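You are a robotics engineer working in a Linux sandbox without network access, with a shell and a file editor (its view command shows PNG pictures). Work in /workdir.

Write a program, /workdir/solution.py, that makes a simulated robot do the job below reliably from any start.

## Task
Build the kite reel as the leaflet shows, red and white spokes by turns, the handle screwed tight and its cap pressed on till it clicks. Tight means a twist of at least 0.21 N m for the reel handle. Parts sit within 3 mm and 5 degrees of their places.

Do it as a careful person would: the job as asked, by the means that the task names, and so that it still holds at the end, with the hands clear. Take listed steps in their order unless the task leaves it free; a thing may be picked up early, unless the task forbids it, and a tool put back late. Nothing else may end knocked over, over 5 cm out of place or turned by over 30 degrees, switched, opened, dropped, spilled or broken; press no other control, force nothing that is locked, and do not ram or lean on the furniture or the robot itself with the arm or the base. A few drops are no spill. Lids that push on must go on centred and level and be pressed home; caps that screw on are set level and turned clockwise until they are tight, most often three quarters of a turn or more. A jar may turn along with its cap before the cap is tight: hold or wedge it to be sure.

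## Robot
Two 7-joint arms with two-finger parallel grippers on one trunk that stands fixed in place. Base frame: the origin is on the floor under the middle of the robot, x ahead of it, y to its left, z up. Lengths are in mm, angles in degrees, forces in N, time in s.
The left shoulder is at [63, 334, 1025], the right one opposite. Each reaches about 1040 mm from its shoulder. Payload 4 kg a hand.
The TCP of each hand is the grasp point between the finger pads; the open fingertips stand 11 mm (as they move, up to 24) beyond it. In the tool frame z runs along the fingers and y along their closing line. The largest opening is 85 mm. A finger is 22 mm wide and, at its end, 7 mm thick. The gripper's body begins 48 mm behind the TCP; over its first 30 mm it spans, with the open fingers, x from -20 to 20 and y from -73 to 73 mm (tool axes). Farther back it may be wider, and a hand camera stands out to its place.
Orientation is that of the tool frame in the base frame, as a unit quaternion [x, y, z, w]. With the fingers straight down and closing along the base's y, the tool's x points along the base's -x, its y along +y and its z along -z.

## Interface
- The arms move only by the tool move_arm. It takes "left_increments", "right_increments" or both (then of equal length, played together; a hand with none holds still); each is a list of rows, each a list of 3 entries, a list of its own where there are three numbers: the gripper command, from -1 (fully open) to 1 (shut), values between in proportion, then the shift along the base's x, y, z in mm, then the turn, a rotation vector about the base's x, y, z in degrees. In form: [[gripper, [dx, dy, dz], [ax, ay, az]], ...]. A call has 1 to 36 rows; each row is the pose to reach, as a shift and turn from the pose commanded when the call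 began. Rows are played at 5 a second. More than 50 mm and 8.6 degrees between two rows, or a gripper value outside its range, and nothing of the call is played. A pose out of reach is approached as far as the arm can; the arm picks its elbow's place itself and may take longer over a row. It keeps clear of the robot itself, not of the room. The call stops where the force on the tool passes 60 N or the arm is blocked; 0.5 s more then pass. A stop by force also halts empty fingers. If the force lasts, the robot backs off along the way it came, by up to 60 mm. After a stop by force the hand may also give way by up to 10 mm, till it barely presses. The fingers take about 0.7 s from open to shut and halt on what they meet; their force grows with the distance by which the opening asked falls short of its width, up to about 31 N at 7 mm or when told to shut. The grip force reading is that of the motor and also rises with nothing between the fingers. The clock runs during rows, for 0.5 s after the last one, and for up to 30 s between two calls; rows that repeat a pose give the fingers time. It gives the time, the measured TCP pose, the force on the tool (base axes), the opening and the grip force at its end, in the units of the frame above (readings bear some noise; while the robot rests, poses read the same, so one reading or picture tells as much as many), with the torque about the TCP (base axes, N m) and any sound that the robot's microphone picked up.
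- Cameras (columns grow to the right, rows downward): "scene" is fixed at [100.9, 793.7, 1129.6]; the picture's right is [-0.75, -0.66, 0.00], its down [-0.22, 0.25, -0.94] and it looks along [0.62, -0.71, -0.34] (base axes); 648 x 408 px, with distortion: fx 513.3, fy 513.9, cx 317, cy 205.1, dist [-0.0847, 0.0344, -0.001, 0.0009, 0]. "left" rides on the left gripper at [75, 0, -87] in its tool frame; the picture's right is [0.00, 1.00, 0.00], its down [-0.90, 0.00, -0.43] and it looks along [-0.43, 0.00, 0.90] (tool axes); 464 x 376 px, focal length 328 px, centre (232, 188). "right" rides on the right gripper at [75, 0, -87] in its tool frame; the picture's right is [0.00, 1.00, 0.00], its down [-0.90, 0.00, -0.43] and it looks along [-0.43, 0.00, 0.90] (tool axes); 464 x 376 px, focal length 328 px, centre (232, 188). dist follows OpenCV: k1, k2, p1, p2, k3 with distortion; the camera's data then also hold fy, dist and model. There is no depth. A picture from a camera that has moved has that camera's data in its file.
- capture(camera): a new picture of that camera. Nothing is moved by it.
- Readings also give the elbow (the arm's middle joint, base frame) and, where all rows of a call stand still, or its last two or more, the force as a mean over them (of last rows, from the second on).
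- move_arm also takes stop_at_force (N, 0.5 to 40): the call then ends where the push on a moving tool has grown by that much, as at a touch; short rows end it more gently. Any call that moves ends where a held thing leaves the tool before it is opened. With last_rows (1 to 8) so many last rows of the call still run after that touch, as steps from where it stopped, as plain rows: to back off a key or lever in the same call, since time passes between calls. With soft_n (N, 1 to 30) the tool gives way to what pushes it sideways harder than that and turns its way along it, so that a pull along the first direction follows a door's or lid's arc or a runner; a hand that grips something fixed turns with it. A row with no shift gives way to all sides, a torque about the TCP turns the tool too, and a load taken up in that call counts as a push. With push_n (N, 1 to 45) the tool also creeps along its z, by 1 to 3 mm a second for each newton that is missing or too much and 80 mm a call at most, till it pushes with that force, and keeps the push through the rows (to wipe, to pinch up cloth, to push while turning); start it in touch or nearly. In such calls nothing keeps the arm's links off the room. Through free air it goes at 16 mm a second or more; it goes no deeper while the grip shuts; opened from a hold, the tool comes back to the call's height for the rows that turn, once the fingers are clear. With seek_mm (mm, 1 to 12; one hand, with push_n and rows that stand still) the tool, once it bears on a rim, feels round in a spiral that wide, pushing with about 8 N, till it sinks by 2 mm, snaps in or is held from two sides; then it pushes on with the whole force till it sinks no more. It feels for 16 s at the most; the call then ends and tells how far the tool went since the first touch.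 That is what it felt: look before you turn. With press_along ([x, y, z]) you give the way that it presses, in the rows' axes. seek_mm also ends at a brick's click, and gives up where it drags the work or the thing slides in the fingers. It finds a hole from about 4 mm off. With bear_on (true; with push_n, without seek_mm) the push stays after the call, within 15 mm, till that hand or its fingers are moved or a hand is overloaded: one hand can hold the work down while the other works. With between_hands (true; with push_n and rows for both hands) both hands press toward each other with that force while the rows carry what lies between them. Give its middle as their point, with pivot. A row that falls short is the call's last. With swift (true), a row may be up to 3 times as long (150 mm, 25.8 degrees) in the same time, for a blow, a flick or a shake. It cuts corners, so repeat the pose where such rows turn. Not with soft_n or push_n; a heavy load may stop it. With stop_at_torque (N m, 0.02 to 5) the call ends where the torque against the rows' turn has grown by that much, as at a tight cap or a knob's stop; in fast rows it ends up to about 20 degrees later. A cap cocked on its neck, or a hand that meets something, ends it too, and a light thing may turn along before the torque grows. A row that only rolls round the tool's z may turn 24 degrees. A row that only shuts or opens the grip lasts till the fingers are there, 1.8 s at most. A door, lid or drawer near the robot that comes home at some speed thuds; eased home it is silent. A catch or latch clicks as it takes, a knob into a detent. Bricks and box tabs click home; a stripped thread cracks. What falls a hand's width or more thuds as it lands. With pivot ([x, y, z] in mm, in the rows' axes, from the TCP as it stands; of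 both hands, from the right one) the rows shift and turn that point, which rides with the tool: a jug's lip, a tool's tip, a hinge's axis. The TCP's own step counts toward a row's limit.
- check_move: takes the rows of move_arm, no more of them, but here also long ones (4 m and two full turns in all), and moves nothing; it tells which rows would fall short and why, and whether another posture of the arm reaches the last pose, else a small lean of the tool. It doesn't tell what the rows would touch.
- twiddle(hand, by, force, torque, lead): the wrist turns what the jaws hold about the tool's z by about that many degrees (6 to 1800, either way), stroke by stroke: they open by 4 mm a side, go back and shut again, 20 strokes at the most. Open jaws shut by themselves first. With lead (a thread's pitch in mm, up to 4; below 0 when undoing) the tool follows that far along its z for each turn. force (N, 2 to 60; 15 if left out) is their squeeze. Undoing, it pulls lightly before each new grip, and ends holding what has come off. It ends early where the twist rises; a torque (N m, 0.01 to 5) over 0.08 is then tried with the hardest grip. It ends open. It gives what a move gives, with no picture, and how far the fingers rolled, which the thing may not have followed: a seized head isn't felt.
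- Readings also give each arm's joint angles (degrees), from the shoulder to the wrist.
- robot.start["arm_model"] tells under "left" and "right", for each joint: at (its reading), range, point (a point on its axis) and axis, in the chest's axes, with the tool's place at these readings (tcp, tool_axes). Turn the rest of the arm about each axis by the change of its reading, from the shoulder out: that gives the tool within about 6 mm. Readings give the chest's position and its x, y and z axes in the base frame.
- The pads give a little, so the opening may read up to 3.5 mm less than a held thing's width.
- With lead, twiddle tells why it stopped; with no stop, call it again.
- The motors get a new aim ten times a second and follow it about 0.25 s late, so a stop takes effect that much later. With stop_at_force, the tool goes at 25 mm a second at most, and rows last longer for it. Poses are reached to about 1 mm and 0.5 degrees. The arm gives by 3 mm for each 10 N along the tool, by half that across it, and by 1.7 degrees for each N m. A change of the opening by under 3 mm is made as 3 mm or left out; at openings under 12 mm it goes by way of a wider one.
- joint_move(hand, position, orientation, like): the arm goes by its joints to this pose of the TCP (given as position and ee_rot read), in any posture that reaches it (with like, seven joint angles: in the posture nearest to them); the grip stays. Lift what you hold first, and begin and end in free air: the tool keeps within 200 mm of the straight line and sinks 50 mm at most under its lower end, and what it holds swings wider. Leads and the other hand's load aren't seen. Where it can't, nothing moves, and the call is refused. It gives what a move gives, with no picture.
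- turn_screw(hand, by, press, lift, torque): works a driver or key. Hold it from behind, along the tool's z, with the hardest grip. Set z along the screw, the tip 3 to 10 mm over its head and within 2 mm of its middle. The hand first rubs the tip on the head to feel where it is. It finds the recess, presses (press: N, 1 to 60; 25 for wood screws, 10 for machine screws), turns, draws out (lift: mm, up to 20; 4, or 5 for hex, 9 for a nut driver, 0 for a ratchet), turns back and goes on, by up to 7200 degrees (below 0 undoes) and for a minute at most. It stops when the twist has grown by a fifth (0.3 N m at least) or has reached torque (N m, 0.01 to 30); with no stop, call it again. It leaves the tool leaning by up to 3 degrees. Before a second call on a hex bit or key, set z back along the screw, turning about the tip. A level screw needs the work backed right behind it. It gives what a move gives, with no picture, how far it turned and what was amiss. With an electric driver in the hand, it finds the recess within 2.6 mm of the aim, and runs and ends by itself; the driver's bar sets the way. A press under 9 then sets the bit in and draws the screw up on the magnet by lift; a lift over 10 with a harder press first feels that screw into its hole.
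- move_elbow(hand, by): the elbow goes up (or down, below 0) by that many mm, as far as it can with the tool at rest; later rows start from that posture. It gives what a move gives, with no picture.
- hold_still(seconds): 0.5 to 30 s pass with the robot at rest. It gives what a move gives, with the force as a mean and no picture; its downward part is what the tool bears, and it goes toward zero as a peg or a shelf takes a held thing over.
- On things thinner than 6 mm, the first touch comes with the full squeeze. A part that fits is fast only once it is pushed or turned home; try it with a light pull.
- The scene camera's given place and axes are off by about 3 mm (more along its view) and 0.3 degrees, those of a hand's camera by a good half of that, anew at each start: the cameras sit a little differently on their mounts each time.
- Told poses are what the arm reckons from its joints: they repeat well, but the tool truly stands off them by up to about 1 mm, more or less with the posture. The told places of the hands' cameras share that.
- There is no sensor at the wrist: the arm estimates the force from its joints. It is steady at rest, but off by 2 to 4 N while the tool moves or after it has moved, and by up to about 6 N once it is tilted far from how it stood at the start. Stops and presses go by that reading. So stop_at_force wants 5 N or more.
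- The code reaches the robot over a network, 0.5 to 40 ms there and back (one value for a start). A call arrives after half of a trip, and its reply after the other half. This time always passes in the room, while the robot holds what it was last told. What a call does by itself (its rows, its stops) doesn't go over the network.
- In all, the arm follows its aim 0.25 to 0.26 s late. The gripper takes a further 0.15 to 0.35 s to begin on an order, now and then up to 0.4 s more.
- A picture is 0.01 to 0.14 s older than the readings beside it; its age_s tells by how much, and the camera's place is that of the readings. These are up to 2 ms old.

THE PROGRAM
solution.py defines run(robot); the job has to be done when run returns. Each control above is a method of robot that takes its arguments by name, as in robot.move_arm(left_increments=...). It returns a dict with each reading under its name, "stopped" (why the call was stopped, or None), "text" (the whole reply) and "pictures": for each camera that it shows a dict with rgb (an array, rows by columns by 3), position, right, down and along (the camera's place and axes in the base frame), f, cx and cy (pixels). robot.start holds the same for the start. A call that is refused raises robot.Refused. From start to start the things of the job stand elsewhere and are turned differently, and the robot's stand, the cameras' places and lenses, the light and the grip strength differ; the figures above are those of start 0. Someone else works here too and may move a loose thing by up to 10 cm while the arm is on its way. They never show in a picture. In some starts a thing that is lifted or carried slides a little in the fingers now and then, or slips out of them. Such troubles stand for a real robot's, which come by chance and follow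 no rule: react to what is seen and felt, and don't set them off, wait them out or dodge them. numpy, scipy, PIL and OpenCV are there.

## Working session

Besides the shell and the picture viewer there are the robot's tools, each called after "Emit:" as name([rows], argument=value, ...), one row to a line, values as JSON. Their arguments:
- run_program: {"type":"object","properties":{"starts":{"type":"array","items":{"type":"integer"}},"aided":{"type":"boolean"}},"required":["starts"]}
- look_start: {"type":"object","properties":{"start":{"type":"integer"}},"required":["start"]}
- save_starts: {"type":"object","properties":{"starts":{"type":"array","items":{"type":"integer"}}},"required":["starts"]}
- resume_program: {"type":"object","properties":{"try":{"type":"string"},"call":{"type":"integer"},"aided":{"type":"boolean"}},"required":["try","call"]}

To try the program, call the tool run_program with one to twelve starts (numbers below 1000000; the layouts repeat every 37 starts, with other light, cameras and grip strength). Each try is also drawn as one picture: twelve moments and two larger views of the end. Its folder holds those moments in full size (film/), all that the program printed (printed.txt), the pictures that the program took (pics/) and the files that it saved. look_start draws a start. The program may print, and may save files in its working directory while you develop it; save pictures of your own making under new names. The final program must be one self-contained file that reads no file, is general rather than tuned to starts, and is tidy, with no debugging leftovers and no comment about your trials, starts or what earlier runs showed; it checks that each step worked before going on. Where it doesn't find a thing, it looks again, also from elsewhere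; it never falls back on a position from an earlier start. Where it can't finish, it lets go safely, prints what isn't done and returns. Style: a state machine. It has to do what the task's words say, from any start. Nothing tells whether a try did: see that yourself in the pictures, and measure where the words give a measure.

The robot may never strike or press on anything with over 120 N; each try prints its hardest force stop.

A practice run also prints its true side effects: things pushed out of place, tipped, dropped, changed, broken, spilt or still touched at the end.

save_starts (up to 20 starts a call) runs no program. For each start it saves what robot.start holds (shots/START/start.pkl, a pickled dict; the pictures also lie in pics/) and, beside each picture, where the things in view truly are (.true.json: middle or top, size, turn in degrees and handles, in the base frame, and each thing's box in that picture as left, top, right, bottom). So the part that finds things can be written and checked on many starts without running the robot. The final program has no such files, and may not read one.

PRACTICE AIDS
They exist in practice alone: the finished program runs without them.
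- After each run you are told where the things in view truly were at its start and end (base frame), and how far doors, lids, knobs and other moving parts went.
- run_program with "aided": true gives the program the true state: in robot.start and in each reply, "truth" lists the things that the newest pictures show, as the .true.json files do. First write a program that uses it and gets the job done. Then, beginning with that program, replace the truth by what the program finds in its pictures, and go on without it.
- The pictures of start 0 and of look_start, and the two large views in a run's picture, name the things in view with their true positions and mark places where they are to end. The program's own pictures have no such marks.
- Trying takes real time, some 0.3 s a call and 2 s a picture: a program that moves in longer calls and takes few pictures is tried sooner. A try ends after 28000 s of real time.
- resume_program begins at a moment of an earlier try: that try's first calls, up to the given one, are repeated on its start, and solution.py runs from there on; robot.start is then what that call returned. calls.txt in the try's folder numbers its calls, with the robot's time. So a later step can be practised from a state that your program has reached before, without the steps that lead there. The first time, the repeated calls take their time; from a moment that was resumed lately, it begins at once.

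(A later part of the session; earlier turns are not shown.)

```bash
cd /workdir && cat src/p4.py
```

```text
# ---------------------------------------------------------------- the arms

class Arm:
    """One arm with its hand, its camera and what it holds."""

    UPPER_ARM, FOREARM, HAND = 421.0, 314.0, 310.0
    OPEN = 85.3

    def __init__(self, robot, side):
        self.robot, self.side = robot, side
        start = robot.start
        chest = Pose(start['chest position'], np.array(start['chest axes']).T)
        self.shoulder = chest.out(start['arm_model'][side]['point'][1])
        self.senses = np.where(np.arange(7) % 2, 1, 1 if side == 'left' else -1)
        self.mount_error = Pose([0, 0, 0])
        self.command = -1.0
        self.load = self.hold = None
        self.heard_click = self.by_the_end = False
        self.note(start)

    def note(self, reply):
        def reading(name):
            return np.array(reply[f'{self.side}_{name}'], float)

        self.pose = Pose(reading('position'), Rotation.from_quat(reading('ee_rot')).as_matrix())
        self.gap, self.joints = float(reading('finger_gap')), reading('joint angles') * self.senses
        self.force, self.torque = reading('ft_force'), reading('wrist_torque')
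        self.stopped = reply['stopped'] or ''
        self.heard_click |= bool(re.search('heard:.*(snap|click)', reply['text']))
        if self.load is not None:
            self.check_load()

    def check_load(self):
        """It is a fault if the load is gone, or the fingers have closed on its thin end."""
        thing = self.load
        thing.pose = self.pose * self.hold
        if 'left the tool' in self.stopped or self.gap < 4:
            self.load = None
            thing.lose()
            raise Fault(f'the {thing.shape.name} slipped out of the {self.side} hand')
        if self.gap < thing.shape.width - 4 and not self.by_the_end:
            self.by_the_end = True
            thing.pose = thing.pose.moved(UP * -20)
            self.take(thing)
            raise Fault(f'the {thing.shape.name} has slid to the fingertips')

    def take(self, thing):
        self.load, self.hold = thing, self.pose.inverse() * thing.pose

    def spin_at(self, goal):
        """The spin about the goal's axis that is nearest to the load's own and suits its holes."""
        load = self.load.pose
        spin = bearing_of(goal.R.T @ turn_onto(load.axis, goal.axis) @ load.R[:, 0])
        return spin - wrap(spin, 60) if self.load.shape.holes else spin

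    def azimuth(self, point):
        return bearing_of(point - self.shoulder)

    def posture(self, pose):
        """Joint angles for the pose with the elbow up, and the strain that it takes: 0 when
        it is easy, infinite when it is out of reach or needs a straight or flipped wrist."""
        wrist = pose.p - self.HAND * pose.axis - self.shoulder
        span = np.linalg.norm(wrist)
        a, b, c = self.UPPER_ARM, self.FOREARM, np.clip(span, 200, 734)
        pitch = angle_between(UP, wrist) - np.degrees(np.arccos((a * a + c * c - b * b) / (2 * a * c)))
        elbow = 180 - np.degrees(np.arccos((a * a + b * b - c * c) / (2 * a * b)))
        forearm = turn([0, 0, bearing_of(wrist)]) @ turn([0, pitch + elbow, 0])
        hand = forearm.T @ pose.R @ turn([0, 0, 180])
        swivel, bend = bearing_of(hand[:, 2]), angle_between(hand[:, 2], UP)
        roll = bearing_of((turn([0, -bend, 0]) @ turn([0, 0, -swivel]) @ hand)[:, 0])
        joints = np.array([-bearing_of(wrist), pitch, 0, elbow, swivel, bend, roll])
        across = -np.sign(self.shoulder[1]) * pose.p[1]
        if not (255 < span < 727 and 10 < bend < 110 and abs(swivel) < 120 and abs(roll) < 158
                and across < 260):
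            return joints, np.inf
        return joints, (0.15 * max(span - 680, 0) + 0.02 * abs(roll) + 0.1 * max(abs(roll) - 110, 0)
                        + 0.02 * abs(swivel) + 0.1 * max(abs(swivel) - 85, 0)
                        + 0.2 * max(30 - bend, 0))

    def strain(self, *poses):
        return max(self.posture(pose)[1] for pose in poses)

    def route(self, goal, step):
        """Poses in a straight line to the goal; the wrist rolls the way that its range allows."""
        start = self.pose
        roll = turn_of(start.R.T @ turn_onto(goal.axis, start.axis) @ goal.R)[2]
        if angle_between(start.axis, goal.axis) > 45 or abs(roll) > 45:
            roll = self.posture(goal)[0][6] - self.joints[6]
        swing = turn_of(goal.R @ turn([0, 0, -roll]) @ start.R.T)

        def attitude(share):
            return turn(swing * share) @ start.R @ turn([0, 0, roll * share])

        pace = max(np.linalg.norm(turn_of(attitude(s + 0.01) @ attitude(s).T)) for s in (0, 0.5, 1))
        count = int(max(np.linalg.norm(goal.p - start.p) / step, pace * 100 / 7.5)) + 1
        return [Pose(start.p + (goal.p - start.p) * share, attitude(share))
                for share in np.arange(1, count + 1) / count]

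    def rows(self, poses):
        return [[self.command, (pose.p - self.pose.p).tolist(),
                 turn_of(pose.R @ self.pose.R.T).tolist()] for pose in poses]

    def send(self, rows, **options):
        self.note(self.robot.move_arm(**{f'{self.side}_increments': rows}, **options))

    def reaches(self, poses):
        rows = self.rows(poses[::-1][::len(poses) // 30 + 1][::-1])
        return 'short' not in self.robot.check_move(**{f'{self.side}_increments': rows})['text']

    def play(self, poses):
        """Goes through the poses, which are a row apart, in free air. With a load it goes in
        short calls, as the grip is checked after each."""
        length = 22 if self.load is None else 10
        for call in np.array_split(np.arange(len(poses)), len(poses) // length + 1):
            rows = self.rows([poses[i] for i in call])
            self.send(rows + rows[-1:])
            self.check_arrival(poses[call[-1]])

    def check_arrival(self, goal):
        if (self.stopped or np.linalg.norm(self.pose.p - goal.p) > 8
                or np.linalg.norm(turn_of(self.pose.R @ goal.R.T)) > 5):
            raise Fault(f'the {self.side} arm did not get to {goal.p.round()} {self.stopped}')

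    def go(self, goal, step=40.0):
        self.play(self.route(goal, step))

    def swing_to(self, goal):
        """Goes to the goal by the joints, into the posture with the elbow up."""
        self.note(self.robot.joint_move(
            hand=self.side, position=goal.p.tolist(),
            orientation=Rotation.from_matrix(goal.R).as_quat().tolist(),
            like=(self.posture(goal)[0] * self.senses).tolist()))
        self.check_arrival(goal)

    def aim(self, goal, within=0.35):
        """Corrects what a move has missed sideways."""
        for _ in range(4):
            if (flat_distance(self.pose.p, goal.p) < within and abs(self.pose.p[2] - goal.p[2]) < 2
                    and np.linalg.norm(turn_of(self.pose.R @ goal.R.T)) < within):
                break
            self.go(goal, 10.0)

    def feel_to(self, goal, force=10.0, step=5.0):
        """Moves to the goal, but stops at a touch. Tells whether it touched."""
        poses = self.route(goal, step)
        for call in np.array_split(np.arange(len(poses)), len(poses) // 36 + 1):
            self.send(self.rows([poses[i] for i in call]), stop_at_force=force)
            if self.stopped:
                return True
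        self.check_arrival(goal)
        return False

    def rise(self, height):
        """Goes straight up, also out of a touch."""
        steps = np.linspace(0, height, int(height / 15) + 2)[1:]
        self.send([[self.command, [0, 0, z], [0, 0, 0]] for z in [*steps.tolist(), height]])

    def stay(self, count=2, **options):
        self.send([[self.command, [0, 0, 0], [0, 0, 0]]] * count, **options)

    def open_to(self, gap):
        self.load = None
        self.command = 1 - 2 * min(gap, self.OPEN) / self.OPEN
        self.stay()

    def shut(self):
        self.command = 1.0
        self.stay()

    def roll(self, angle, sink=0.0, step=22.0, **options):
        """Rolls the hand about its own axis; above 0 is clockwise when it points down."""
        count = int(abs(angle) / step) + 1
        self.send([[self.command, [0, 0, -sink * share], (self.pose.axis * angle * share).tolist()]
                   for share in np.arange(1, count + 1) / count], **options)

    def twist(self, angle, step, torque):
        """Rolls clockwise, but stops at this torque. Tells whether it met that."""
        self.roll(angle, step=step, stop_at_torque=torque)
        return 'torque' in self.stopped

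    def look(self):
        picture = self.robot.capture(camera=self.side)['pictures'][self.side]
        return View(picture, self.side, self.pose, self.gap, self.mount_error)

    def fit_hold(self, view, start, tilt):
        """The load where the view shows it between the pads, near the pose start and turned by
        no more than about tilt."""
        def place(x, _):
            return view.tool * nudge(x, UP * 12) * view.tool.inverse(), view.camera

        model = Thing(self.load.shape, start)
        for spread, reach in (([3, 0.5, 3, 0.5, tilt, 1], 9.0), ([1, 0.3, 1, 0.3, 0.4 * tilt, 1], 3.0)):
            model.pose = place(fit_edges([view], [model], [], place, spread, reach), view)[0] * model.pose
        return model

    def measure_hold(self, view):
        """Updates how the load sits in the fingers, if it has slid or turned. A turn does not
        show on the cap's round top, and only faintly on a thing that is held from the side.
        Colours are not heeded, as the fingers shade the load."""
        thing = found = self.load
        sideways = angle_between(self.hold.axis, -UP) > 35
        tilts = (0.2,) if thing.shape is CAP else (0.2, 5.0) if sideways else (5.0,)
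        best = max(judge([view], thing, [], by_colour=False), 0.14)
        sags = np.arange(0, min(thing.shape.height / 2, 20), 4.0) if best < 0.55 else [0]
        for sag, tilt in itertools.product(sags, tilts):
            slid = self.fit_hold(view, thing.pose.moved(UP * -sag), tilt)
            shift = np.linalg.norm(view.project(slid.skin) - view.project(found.skin), axis=1).mean()
            score = judge([view], slid, [], by_colour=False)
            if shift < 2.0:
                best = max(best, score)
            elif score > (1.15 if sag else 1.1) * best:
                best, found = score, slid
        thing.pose = found.pose
        self.take(thing)


# ---------------------------------------------------------------- planning

Grasp = collections.namedtuple('Grasp', 'cost pose grip gap away')


class Planner:
    """Chooses grips and ways that are in reach and clear of the parts."""

    def __init__(self, bench):
        self.bench = bench

    def headroom(self, tool, gap):
        """How far the fingertips, and the rest of the hand, are above the ground."""
        low, high = hand_boxes(gap).transpose(1, 0, 2)[:, :, None]
        corners = np.where(list(itertools.product((0, 1), repeat=3)), high, low)
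        corners = tool.out(np.concatenate([corners, corners * [1, -1, 1]], 1))
        above = (corners[..., 2] - self.bench.ground(corners)).min(1)
        return above[0], above[1:].min()

    def room(self, tool, gap, obstacles):
        """How far the hand is from the nearest obstacle."""
        local = tool.into(obstacles)
        near = (local[:, 2] < 50) & (np.abs(local[:, 1]) < 100) & (np.abs(local[:, 0] - 25) < 105)
        return box_distances(local[near], hand_boxes(gap)).min(initial=25.0)

    def grip_on(self, shape, pose, axes, spot, gap):
        """The hand's pose in the part's frame, as deep over the spot as the ground lets it go,
        and how far beyond the TCP that leaves the spot."""
        grip = Pose(spot - shape.grip_depth * axes[:, 2], axes)
        tips, body = np.min([self.headroom(pose * grip, width) for width in (shape.width, gap)], 0)
        back = max(0.9 - tips, 4 - body, 0) / -(pose * grip).axis[2]
        if shape.holes:
            lowest = grip.out([[x, 0, finger_length(shape.width)] for x in (-11, 11)])[:, 2].min()
            back = max(back, (shape.holes[1] + 1 - lowest) / -axes[2, 2])
        return grip * Pose(-UP * back), shape.grip_depth + back

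    def stances(self, thing, awkward):
        """(the thing's pose, yaw) for the sides from which the fingers may close on it."""
        shape = thing.shape
        for pose in [thing.pose] + [thing.pose * shape.flip] * shape.two_way:
            if abs(thing.lean - 90) < 45:
                rolls = (0, 12, -12, 22, -22, 32, -32) if awkward else (0,)
                yaws = bearing_of(pose.R.T @ -UP) + np.add.outer((0, 180), rolls).ravel()
            else:
                yaws = bearing_of(pose.R.T @ self.bench.board.R[:, 0]) + np.arange(0, 360, 15)
            for yaw in yaws:
                yield (pose, yaw) if shape.holes else (pose * Pose([0, 0, 0], turn(UP * yaw)), 0)

    def grasps(self, arm, thing, tilt, awkward):
        """The ways to take the thing with this tilt; awkward ones only serve to get it free."""
        shape, obstacles = thing.shape, self.bench.obstacles(thing)
        height, deepest = shape.grip_height, finger_length(shape.width) - 0.8
        spots = [(height, shift) for shift in ((0, 4, -4, 8, -8) if awkward else (0, 4, -4))]
        if awkward and shape.size > 30 and abs(thing.lean - 90) < 45:
            spots = [(along, 0) for along in np.arange(height + 16, shape.height / 2 - 8, -8)]
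        spares = (13, 7) if awkward else (24, 13)
        for (pose, yaw), spare in itertools.product(self.stances(thing, awkward), spares):
            axes, gap = tool_axes(yaw, tilt), shape.width + spare
            tool = pose * Pose(UP * height - shape.grip_depth * axes[:, 2], axes)
            if tool.axis[2] > -0.6 or arm.strain(tool) == np.inf:
                continue
            shunned = sum(np.linalg.norm(turn_of(tool.R @ R.T)) < 25 for R in thing.bad_grips)
            for (along, shift), back in itertools.product(spots, (0, 3, 6)):
                grip, depth = self.grip_on(shape, pose, axes, UP * along + shift * axes[:, 0], gap)
                tool = pose * grip * Pose(-UP * back)
                if depth + back > deepest or self.headroom(tool, gap)[0] < 0.8:
                    continue
                room = self.room(tool, gap, obstacles)
                cost = (arm.strain(tool) - min(room, 14) - spare / 4 + 1.5 * (depth + back)
                        + 0.6 * abs(shift) + 0.5 * max(along - height, 0) + 12 * shunned)
                if room > (2 if awkward else 3) and cost < np.inf:
                    yield Grasp(cost, pose, pose.inverse() * tool, gap, UP)
                if room > 8 and depth + back < deepest - 1:
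                    break

    def with_approach(self, arm, thing, grasp):
        """The grasp with the better way in and out: from above or along the fingers. Its cost
        grows where the load would scrape on something, or be hidden from the camera."""
        tool, obstacles = grasp.pose * grasp.grip, self.bench.obstacles(thing)
        outside = obstacles[np.linalg.norm(thing.pose.into(obstacles)[:, :2], axis=1) > 6.5]
        shown = unhidden(tool.out(CAMERA), thing.skin, self.bench.known(thing)).mean()
        options = []
        for away, extra in ((UP, 0.0), (-tool.axis, 5.0)):
            steps = [away * distance for distance in (12, 28, 45, 60, 75, 90)]
            hand = min(self.room(tool.moved(step), grasp.gap, obstacles) for step in steps)
            load = min(thing.distances(outside - step).min() for step in steps[1:])
            extra += arm.strain(tool.moved(away * 70)) / 2 + 4 * max(3 - load, 0) + 12 * (1 - shown)
            options.append(grasp._replace(cost=grasp.cost + extra if hand > 2 else np.inf, away=away))
        return min(options, key=lambda option: option.cost)

    def best_grasps(self, arm, thing, tilt, awkward):
        best = []
        for grasp in sorted(self.grasps(arm, thing, tilt, awkward), key=lambda grasp: grasp.cost):
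            if len(best) == 2 and grasp.cost > best[1].cost - 3:
                break
            grasp = self.with_approach(arm, thing, grasp)
            if grasp.cost < np.inf:
                best = sorted([*best, grasp], key=lambda grasp: grasp.cost)[:2]
        return best

    def placing(self, arm, thing, hold, goal, spins, lift):
        """(cost, pose of the hand) for the best of these spins with which a thing that is held
        this way is brought to the goal from above."""
        obstacles, gap = self.bench.obstacles(thing), thing.shape.width + 12
        best = (np.inf, None)
        for spin in spins:
            tool = goal * Pose([0, 0, 0], turn([0, 0, spin])) * hold.inverse()
            strain = arm.strain(tool, tool.moved(UP * lift))
            if strain - 14 >= best[0]:
                continue
            tips, body = self.headroom(tool, gap)
            room = min(self.room(tool, gap, obstacles), body)
            if tips > -2 and room > -1 and strain - min(room, 14) < best[0]:
                best = (strain - min(room, 14), tool)
        return best

    def plan(self, arm, thing, tilts, goals, spins, lift, awkward=False):
        """The cheapest (grasp, goal) for taking the thing to one of the goals, which come with
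        costs of their own; None if there is no way."""
        best = (np.inf, None)
        for tilt in tilts:
            grasps = self.best_grasps(arm, thing, tilt, awkward)
            for grasp, (extra, goal) in itertools.product(grasps, goals):
                cost = grasp.cost + extra + 0.3 * abs(tilt - tilts[0])
                if cost - 14 < best[0]:
                    cost += self.placing(arm, thing, grasp.grip.inverse(), goal, spins, lift)[0]
                    if cost < best[0]:
                        best = (cost, (grasp, goal))
        return best[1]

    def is_clear(self, arm, tool, obstacles):
        margin = 22.0 if arm.load is None else 6.0 if arm.load.shape is BASE else 12.0
        if min(*self.headroom(tool, arm.gap), self.room(tool, arm.gap, obstacles)) < margin:
            return False
        if arm.load is None:
            return True
        load = Thing(arm.load.shape, tool * arm.hold)
        skin = load.skin
        return min(load.distances(obstacles).min(),
                   (skin[:, 2] - self.bench.ground(skin)).min()) > margin

    def safest_line(self, arm, ends, obstacles):
        """A line between these ends for the load's middle on which a fall would do little harm:
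        away from the board's edges, and round tall things rather than over them."""
        shape = arm.load.shape
        xs, ys = (np.arange(ends[:, k].min() - 110, ends[:, k].max() + 110, 10.0) for k in (0, 1))
        spots = np.concatenate([ends, np.stack(np.meshgrid(xs, ys, [0]), -1).reshape(-1, 3)])
        spread = shape.radius if arm.load.lean < 15 else shape.size
        beneath = KDTree(obstacles[:, :2]).query_ball_point(spots[:, :2], spread + 17)
        tops = np.array([obstacles[near, 2].max(initial=0) for near in beneath])
        far = np.linalg.norm(spots[:, :2] - arm.shoulder[:2], axis=1)
        costs = (45 + self.bench.exposure(spots) + 5 * np.maximum(tops - self.bench.board_top - 16, 0)
                 + 5 * np.maximum(far - max(*far[:2], 660), 0))
        links = KDTree(spots[:, :2]).query_pairs(23, output_type='ndarray').T
        lengths = np.linalg.norm(np.subtract(*spots[links, :2]), axis=1) + 0.1
        graph = csr_matrix((lengths * costs[links].mean(0), links), (len(spots), len(spots)))
        onward, line = dijkstra(graph, False, 1, return_predecessors=True)[1], [0]
        while line[-1] != 1:
            line.append(onward[line[-1]])
        return spots[line, :2]

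    def low_track(self, arm, goal, obstacles):
        """Poses that take the load to the goal on the safest line, keeping it low."""
        middle = arm.hold.out(arm.load.shape.middle)
        line = self.safest_line(arm, np.array([arm.pose.out(middle), goal.out(middle)]), obstacles)
        lengths = np.cumsum([0, *np.linalg.norm(np.diff(line, axis=0), axis=1)])
        poses = [arm.pose] + arm.route(goal, 16.0 * np.linalg.norm(goal.p - arm.pose.p) / lengths[-1])
        for i, length in enumerate(np.linspace(0, lengths[-1], len(poses))[1:-1], 1):
            x, y = [np.interp(length, lengths, line[:, k]) for k in (0, 1)] - (poses[i].R @ middle)[:2]
            poses[i] = Pose([x, y, min(arm.pose.p[2], goal.p[2])], poses[i].R)
        return poses

    def lift_over(self, arm, track, obstacles):
        """Poses, a row apart, that follow the track over everything: up, across and down."""
        heights = []
        for pose in track:
            lift = 0.0
            while lift < 300 and not self.is_clear(arm, pose.moved(UP * lift), obstacles):
                lift += 8.0
            heights.append(pose.p[2] + lift)
        padded = np.pad(heights, 1, 'edge')
        tops = np.max([padded[:-2], padded[1:-1], padded[2:]], 0)
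        tops = np.minimum(np.maximum.accumulate(tops), np.maximum.accumulate(tops[::-1])[::-1])
        for i in range(1, len(tops)):
            tops[i] = max(tops[i], tops[i - 1] - 32)
            tops[-1 - i] = max(tops[-1 - i], tops[-i] - 32)
        across = [Pose([*pose.p[:2], top], pose.R) for pose, top in zip(track, tops)]
        up, down = tops[0] - arm.pose.p[2], heights[-1] - tops[-1]
        return ([arm.pose.moved(UP * z) for z in np.linspace(0, up, int(up / 20) + 2)[1:]] + across
                + [across[-1].moved(UP * z) for z in np.linspace(0, down, int(-down / 20) + 2)[1:]])

    def way(self, arm, goal):
        """Poses, a row apart, that lead to the goal or to a clear place above it. A load goes
        round what is in its way rather than over it, where that is safer."""
        obstacles = self.bench.obstacles(arm.load)
        straight = self.lift_over(arm, [arm.pose] + arm.route(goal, 20.0), obstacles)
        if arm.load is None or flat_distance(arm.pose.p, goal.p) < 60:
            return straight
        low = self.lift_over(arm, self.low_track(arm, goal, obstacles), obstacles)
        return low if arm.strain(*low) < arm.strain(*straight) + 6 else straight
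```

```bash
cd /workdir && sed -n 1,420p src/p5.py
```

```text
# ---------------------------------------------------------------- the job

AXLE_TIP = 137.0
SEATS = {HUB: 15.0, DISC: 80.0, BEARING: 103.0, COLLAR: 112.0, HANDLE: 124.0, CAP: 214.0}
SPOKE_ENTRY, THREAD_LENGTH, CAP_BEAD = 10.0, 6.0, 1.5
TIGHT, FIRM = 0.21, 0.48
SLIDING = (HUB, BEARING, COLLAR)
ANY_SPIN = np.arange(0, 360, 15)
HOLE_SPINS = np.arange(0, 360, 60)
UPRIGHT_TILTS = (0, 12, -12, 25, -25)
RAISING_TILTS = (-62, -50, -40, 50, 62)
SIDE_TILTS = (90, -90, 110, -110, 70, -70)


def spoke_seat(hole):
    return Pose(SPOKE_CIRCLE * heading(60 * hole) + UP * (BASE.holes[1] - SPOKE_ENTRY))


class Job:
    """The state machine. A state does its step, checks it and names the next state."""

    TRIES = 12

    def __init__(self, robot):
        self.robot = robot
        self.bench = Bench()
        self.planner = Planner(self.bench)
        self.left, self.right = Arm(robot, 'left'), Arm(robot, 'right')
        self.reel_lost = False
        self.state = 'survey'
        self.steps = {
            'survey': self.survey,
            'disc with axle': self.bring_base,
            'hub': self.fit_hub,
            **{f'red spoke {n + 1}': functools.partial(self.fit_spoke, RED_SPOKE, 2 * n)
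               for n in range(3)},
            **{f'white spoke {n + 1}': functools.partial(self.fit_spoke, WHITE_SPOKE, 2 * n + 1)
               for n in range(3)},
            'all spokes checked': self.check_spokes,
            'drilled disc': self.fit_disc,
            'ball bearing': lambda: self.fit_on_axle(BEARING, drop=2.0),
            'brass collar': lambda: self.fit_on_axle(COLLAR),
            'handle set on': self.set_handle_on,
            'handle run down': self.run_handle_down,
            'handle tight': self.tighten_handle,
            'cap set on': self.set_cap_on,
            'cap pressed home': self.press_cap}

    def run(self):
        states = list(self.steps)
        tries, faulted = dict.fromkeys(states, 0), False
        while self.state != 'done' and tries[self.state] < self.TRIES:
            tries[self.state] += 1
            try:
                if faulted:
                    self.recover()
                following = self.steps[self.state]()
                self.state = following or (states + ['done'])[states.index(self.state) + 1]
                faulted = False
            except Exception as fault:
                print(f'{self.state}: {fault}')
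                tries[self.state] += getattr(fault, 'gravity', 1) - 1
                faulted = True
        if self.state == 'done':
            print('the kite reel is built')
        else:
            print('not done:', ', '.join(states[states.index(self.state):]))
        self.finish()

    def recover(self):
        """After a fault: an empty hand opens and rises clear of whatever is near it. A load
        that has slid far down may have pushed the reel."""
        for arm in (self.right, self.left):
            height = arm.pose.p[2] - self.bench.board_top
            if arm.load is None and height < 270:
                if arm.command > 0 and arm.gap > 3:
                    arm.open_to(arm.gap + 14)
                rise = max(135 - height, 20)
                arm.rise(rise if arm.strain(arm.pose.moved(UP * rise)) < np.inf else 20)
        if self.left.load is not None and self.left.by_the_end:
            self.left.rise(20)
            self.review()
        if self.reel_lost:
            self.find_reel()

    def finish(self):
        """Puts down whatever is still held and takes the hands clear."""
        for arm in (self.left, self.right):
            for step in (self.set_aside, self.set_down_here, self.park):
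                try:
                    step(arm)
                except Exception as fault:
                    print(f'clearing the {arm.side} hand: {fault}')

    # ---- moving about

    def other(self, arm):
        return self.right if arm is self.left else self.left

    def parking(self, arm):
        return Pose(arm.shoulder + [380, np.sign(arm.shoulder[1]) * 170, 10], tool_axes(0))

    def park(self, arm):
        if self.bench.board is not None and flat_distance(arm.pose.p, self.parking(arm).p) > 20:
            self.travel(arm, self.parking(arm), alone=False)

    def travel(self, arm, goal, alone=True):
        """Takes the hand over everything to the goal, or as low above it as is clear."""
        if alone and abs(goal.p[1] - self.other(arm).pose.p[1]) < 400:
            self.park(self.other(arm))
        poses = self.planner.way(arm, goal)
        doubtful = np.linalg.norm(turn_of(goal.R @ arm.pose.R.T)) > 60 or abs(arm.joints[4]) > 80
        flipped = arm.joints[5] < 0 and flat_distance(goal.p, arm.pose.p) > 30
        if not flipped and (not doubtful or arm.reaches(poses)):
            arm.play(poses)
            return
        arm.go(self.airy(arm, arm.pose, arm.pose.R), 20.0)
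        above = self.airy(arm, goal, goal.R)
        try:
            arm.swing_to(above)
        except self.robot.Refused:
            stages = arm.route(above, 25.0)
            for stage in stages[::-5][::-1]:
                arm.swing_to(stage)
        arm.play(self.planner.way(arm, goal))

    def airy(self, arm, pose, R):
        """A pose in reach, high above the parts, over or short of the given one."""
        high = Pose([*pose.p[:2], self.bench.board_top + 290], R)
        inward = -heading(arm.azimuth(pose.p))
        options = [high.moved(inward * back) for back in (0, 40, 80, 120)]
        return next((option for option in options if arm.strain(option) < np.inf), options[-1])

    def view_of(self, arm, point, yaw, tilt, distance):
        """The hand's pose from which its camera has the point a little above the middle."""
        axes = tool_axes(yaw, tilt)
        return Pose(point - axes @ (CAMERA + [-0.33 * distance, 0, distance]), axes)

    def look_from_two_sides(self, point, arm=None):
        arms = [arm] if arm else sorted((self.left, self.right),
                                        key=lambda arm: flat_distance(arm.shoulder, point))
        for arm in arms:
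            facing = arm.azimuth(point)
            for tilt in (20, 35):
                poses = [self.view_of(arm, point, facing, tilt, 250).turned(
                    turn(heading(facing) * swing), point) for swing in (-22, 22)]
                if arm.strain(*poses) < np.inf and arm.load is None:
                    self.travel(arm, poses[0])
                    arm.open_to(arm.OPEN)
                    views = [arm.look()]
                    self.travel(arm, poses[1])
                    return views + [arm.look()]
        return []

    def look_over_table(self, dx=0, dy=0, tilt=25):
        views = []
        for arm, ys in ((self.right, (-420, -230, -40)), (self.left, (160, 360, 560))):
            poses = [Pose([565 + dx, y + dy, self.bench.board_top + 276], tool_axes(0, tilt))
                     for y in ys]
            poses = [pose for pose in poses if arm.strain(pose) < np.inf]
            if arm.load is not None or not poses:
                continue
            if self.bench.board is None:
                arm.swing_to(poses[0])
            else:
                self.park(self.other(arm))
                self.travel(arm, poses[0])
            arm.open_to(arm.OPEN)
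            for pose in poses:
                arm.go(pose)
                views.append(arm.look())
            arm.go(self.parking(arm))
        return views

    # ---- finding things

    def survey(self):
        bench, views = self.bench, []
        bench.board = None
        for arm in (self.left, self.right):
            arm.swing_to(self.parking(arm))
        for shift in ((0, 0), (90, 95)):
            views += self.look_over_table(*shift)
            bench.find_discs(views)
            for shape in SPOKES:
                bench.find([thing for thing in bench.things if thing.shape is shape], views)
            if len(bench.known()) >= 8:
                break
        bench.place_board()
        for thing in bench.known():
            bench.settle(thing, within=13.0)
        for shape in (BEARING, CAP, HANDLE, HUB, COLLAR):
            things = [bench.one(shape)]
            bench.find(things, views) or bench.find(things, views, 'fallen')
        for disc in (bench.base, bench.disc):
            if disc.pose is None:
                self.locate(disc)
        for arm in (self.right, self.left):
            self.calibrate(arm, min(bench.base, bench.disc,
                                    key=lambda disc: flat_distance(disc.middle, arm.shoulder)))
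        for view in views:
            view.camera = view.told * getattr(self, view.side).mount_error
        for thing in bench.known(bench.base, bench.disc):
            thing.pose = fit_pose(thing.views, thing, bench.known(thing), [4, 4, 1, 0.3, 0.3, 1], 5)
        bench.place_board()
        for thing in bench.known():
            bench.settle(thing)

    def calibrate(self, arm, disc):
        """Finds how the camera sits on the hand, from views of a disc with the wrist rolled."""
        facing = arm.azimuth(disc.middle)
        options = [tool_axes(facing, tilt) for tilt in (0, 10, 20, 30)]
        options = [Pose(disc.pose.p - 225 * axes[:, 2], axes) for axes in options]
        above = min(options, key=lambda pose: arm.strain(pose) + 0.1 * angle_between(pose.axis, -UP))
        self.travel(arm, above * Pose([0, 0, 0], turn([0, 0, -100])))
        views = [arm.look()]
        for _ in range(2):
            arm.roll(100)
            arm.stay()
            views.append(arm.look())
        others = self.bench.known(disc)

        def place(x, view):
            return nudge(x[6:], disc.pose.p), view.told * Pose(x[:3], turn(x[3:6]))

        spread = [3, 3, 5, 0.3, 0.3, 0.2, 5, 5, 0.1, 0.1, 0.1, 2]
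        x = fit_edges(views, [disc], others, place, spread, 9.0)
        mount_error = Pose(x[:3], turn(x[3:6]))
        model = Thing(disc.shape, nudge(x[6:], disc.pose.p) * disc.pose)
        for view in views:
            view.camera = view.told * mount_error
        if min(judge([view], model, others) for view in views) < self.bench.SURE:
            disc.lose()
            raise Fault(f'the {disc.shape.name} was not where it had been seen')
        arm.mount_error, disc.pose = mount_error, model.pose

    def spot(self, thing, views):
        """Looks for a lost thing in the views; tells whether it was found."""
        for kind in ('usual', 'fallen', 'leaning'):
            if thing.shape.holes:
                self.bench.find_discs(views, kind)
            else:
                self.bench.find([thing], views, kind)
            if thing.pose is not None:
                return True
        return False

    def study(self, thing):
        """Measures height and slope of a thing that does not simply stand on the board. Tells
        whether it is there."""
        bench = self.bench
        inside = bench.beyond_board(thing.middle) < -min(thing.shape.size + 5, 40)
        if inside and thing.lean < 5 and abs(thing.pose.p[2] - bench.board_top) < 3:
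            return True
        views = self.look_from_two_sides(thing.middle)
        if not views:
            return True
        score, pose = bench.refine(thing, thing.pose, views, views[0])
        if score < bench.SURE:
            thing.refute()
            return self.spot(thing, views)
        thing.pose, thing.views = pose, views
        bench.settle(thing)
        return True

    def locate(self, thing):
        """Makes sure where a loose thing is: looks where it was last seen, then all over the table."""
        if thing.pose is not None and self.study(thing):
            return
        looks = [functools.partial(self.look_over_table, *where)
                 for where in ((0, 0, 25), (90, 95, 25), (110, -60, 45))]
        if thing.last_seen is not None:
            near = np.array([*thing.last_seen[:2], self.bench.board_top + 20])
            looks.insert(0, functools.partial(self.look_from_two_sides, near))
        if not any(self.spot(thing, look()) and self.study(thing) for look in looks):
            thing.false_finds.clear()
            raise NotFound(f'the {thing.shape.name} was not found', gravity=5)

    def watch_reel(self, view):
        """Updates the reel's place from the view; it is a fault if that has changed much."""
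        if not self.bench.follow_reel(view):
            self.reel_lost = not self.bench.search_reel(view, 130)
            raise Fault('the reel is not to be seen' if self.reel_lost else 'the reel has been moved')

    def find_reel(self):
        """Looks for the reel from both sides of where it was, then all over the table."""
        near = self.bench.base.middle
        for look in (lambda: self.look_from_two_sides(near), self.look_over_table):
            if any(self.bench.search_reel(view, 250) for view in look()):
                self.reel_lost = False
                return
        raise Fault('the reel was not found')

    def look_at_reel(self, arm, above=0.0):
        """Looks at the reel from over its top, or as near to that as the arm reaches."""
        bench = self.bench
        top = max(thing.skin[:, 2].max() for thing in [bench.base, *bench.fitted()])
        over = np.array([*bench.base.pose.p[:2], max(top, bench.board_top + above) + 50])
        facing = arm.azimuth(over)
        poses = [Pose(over - back * heading(facing), tool_axes(facing, tilt))
                 for back, tilt in ((25, 8), (40, 16), (70, 28), (120, 45), (170, 58))]
        self.travel(arm, next((pose for pose in poses if arm.strain(pose) < 5), poses[-1]))
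        return arm.look()

    # ---- taking and putting

    def pick(self, arm, thing, grasp):
        """Takes the thing, which is looked at again from near by and between the fingers."""
        bench, shape, grip, away = self.bench, thing.shape, grasp.grip, grasp.away
        thing.pose, tool = grasp.pose, grasp.pose * grip
        if arm.gap < grasp.gap - 2 or arm.gap > grasp.gap + 3:
            arm.open_to(grasp.gap)
        starts = [tool.moved(away * distance) for distance in range(30, 130, 10)]
        obstacles = bench.obstacles()
        self.travel(arm, next((start for start in starts if arm.strain(start) < np.inf
                               and self.planner.is_clear(arm, start, obstacles)), starts[0]))
        view = arm.look()
        if not bench.follow(thing, view):
            thing.refute()
            self.spot(thing, [view])
            raise Fault(f'the {shape.name} was not where it had been seen')
        if flat_distance(thing.pose.p, grasp.pose.p) > 9:
            raise Fault(f'the {shape.name} has moved')
        tool = thing.pose * grip
        way_in = away * (arm.pose.p[2] - tool.p[2]) / away[2]
        arm.go(tool.moved(way_in))
        thing.bad_grips.append(tool.R)
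        if arm.feel_to(tool, force=9.0):
            if arm.pose.p[2] > tool.p[2] + 2.5:
                arm.go(tool.moved(way_in), 15.0)
                raise Fault(f'the fingers met something above the {shape.name}')
            arm.rise(1.5)
        found = bench.follow(thing, arm.look(), reach=6.0)
        miss = arm.pose.into((thing.pose * grip).p)
        if not found or abs(miss[0]) > 3.5 or abs(miss[1]) > 5:
            thing.lose()
            arm.go(tool.moved(way_in), 15.0)
            raise Fault(f'the {shape.name} is not between the fingers')
        if np.abs(miss[:2]).max() > 1.2:
            arm.go(Pose([*(thing.pose * grip).p[:2], arm.pose.p[2]], arm.pose.R))
        arm.shut()
        if abs(arm.gap - shape.width) > 3:
            thing.lose()
            arm.open_to(grasp.gap)
            arm.go(tool.moved(way_in), 15.0)
            raise Fault(f'the fingers did not close on the {shape.name}')
        hold = arm.pose.inverse() * thing.pose
        held_at = hold.out(UP * shape.grip_height)
        hold = hold.turned(turn_onto(hold.axis, hold.axis * [1, 0, 1]), held_at)
        thing.pose = arm.pose * hold.moved(held_at * [0, -1, 0])
        arm.take(thing)
        arm.heard_click = arm.by_the_end = False
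        if away[:2].any():
            arm.go(arm.pose.moved(0.7 * way_in), 12.0)
        thing.bad_grips.clear()
        thing.false_finds.clear()

    def let_go(self, arm):
        arm.open_to(arm.load.shape.width + 14)

    def hand_pose(self, arm, goal, spins, lift):
        """The hand's pose that has its load at the goal. Once over that, the load keeps its spin."""
        load = arm.load.pose
        over = flat_distance(load.p, goal.p) < 20 and angle_between(load.axis, goal.axis) < 20
        for choice in ([arm.spin_at(goal)], spins) if over else (spins,):
            tool = self.planner.placing(arm, arm.load, arm.hold, goal, choice, lift)[1]
            if tool is not None:
                return tool
        raise Fault(f'no way to bring the {arm.load.shape.name} to its place')

    def put_down(self, arm, goal, spins=ANY_SPIN):
        thing = arm.load
        self.travel(arm, self.hand_pose(arm, goal, spins, 30))
        arm.measure_hold(arm.look())
        tool = self.hand_pose(arm, goal, spins, 30)
        self.travel(arm, tool)
        if not arm.feel_to(tool.moved(UP * 4)):
            arm.feel_to(tool.moved(UP * -9), force=7.0, step=1.5)
        miss = arm.pose.p[2] - tool.p[2]
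        if miss > 10:
            raise Fault(f'the {thing.shape.name} met something on its way down')
        self.let_go(arm)
        spot = np.array([*thing.middle[:2], self.bench.board_top])
        thing.pose, thing.views = resting_pose(thing.shape, thing.pose.R, spot), []
        self.bench.settle(thing)

    def set_aside(self, arm):
        """Puts the load down on a free place: upright if that can be done, and if need be with
        the fingertips touching down first."""
        thing = arm.load
        if thing is None:
            return
        attitudes = [np.eye(3), *map(lying_attitude, range(0, 360, 60)), thing.pose.R]
        for attitude, above in itertools.product(attitudes, (0, 9)):
            for _, goal in self.free_goals(thing, attitude):
                goal = goal.moved(UP * above)
                if self.planner.placing(arm, thing, arm.hold, goal, ANY_SPIN, 30)[1] is not None:
                    self.put_down(arm, goal)
                    return
        raise Fault(f'no place to put the {thing.shape.name} down')

    def set_down_here(self, arm):
        """Lowers the load straight down until it touches, and lets go of it."""
        if arm.load is not None:
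            arm.feel_to(arm.pose.moved(UP * (self.bench.board_top - 15 - arm.load.skin[:, 2].min())))
            self.let_go(arm)

    def free_goals(self, thing, attitude):
        """A few (cost, pose) of free places for the thing, well in reach of the left hand."""
        shape = thing.shape
        lying = abs(attitude[2, 2]) < 0.5
        spots, room = self.bench.free_spots(thing, shape.size if lying else shape.radius)
        wanted = 15 if shape.holes else 55
        far = np.linalg.norm(spots[:, :2] - self.left.shoulder[:2], axis=1) - 610
        costs = (0.6 * np.maximum(wanted - room, 0) + 0.25 * np.maximum(far, 0)
                 + 0.03 * np.linalg.norm(spots[:, :2] - thing.middle[:2], axis=1)
                 + (0.4 if shape in SPOKES else 0.1) * self.bench.exposure(spots))
        costs[(room < 6) | (far > 75)] = np.inf
```

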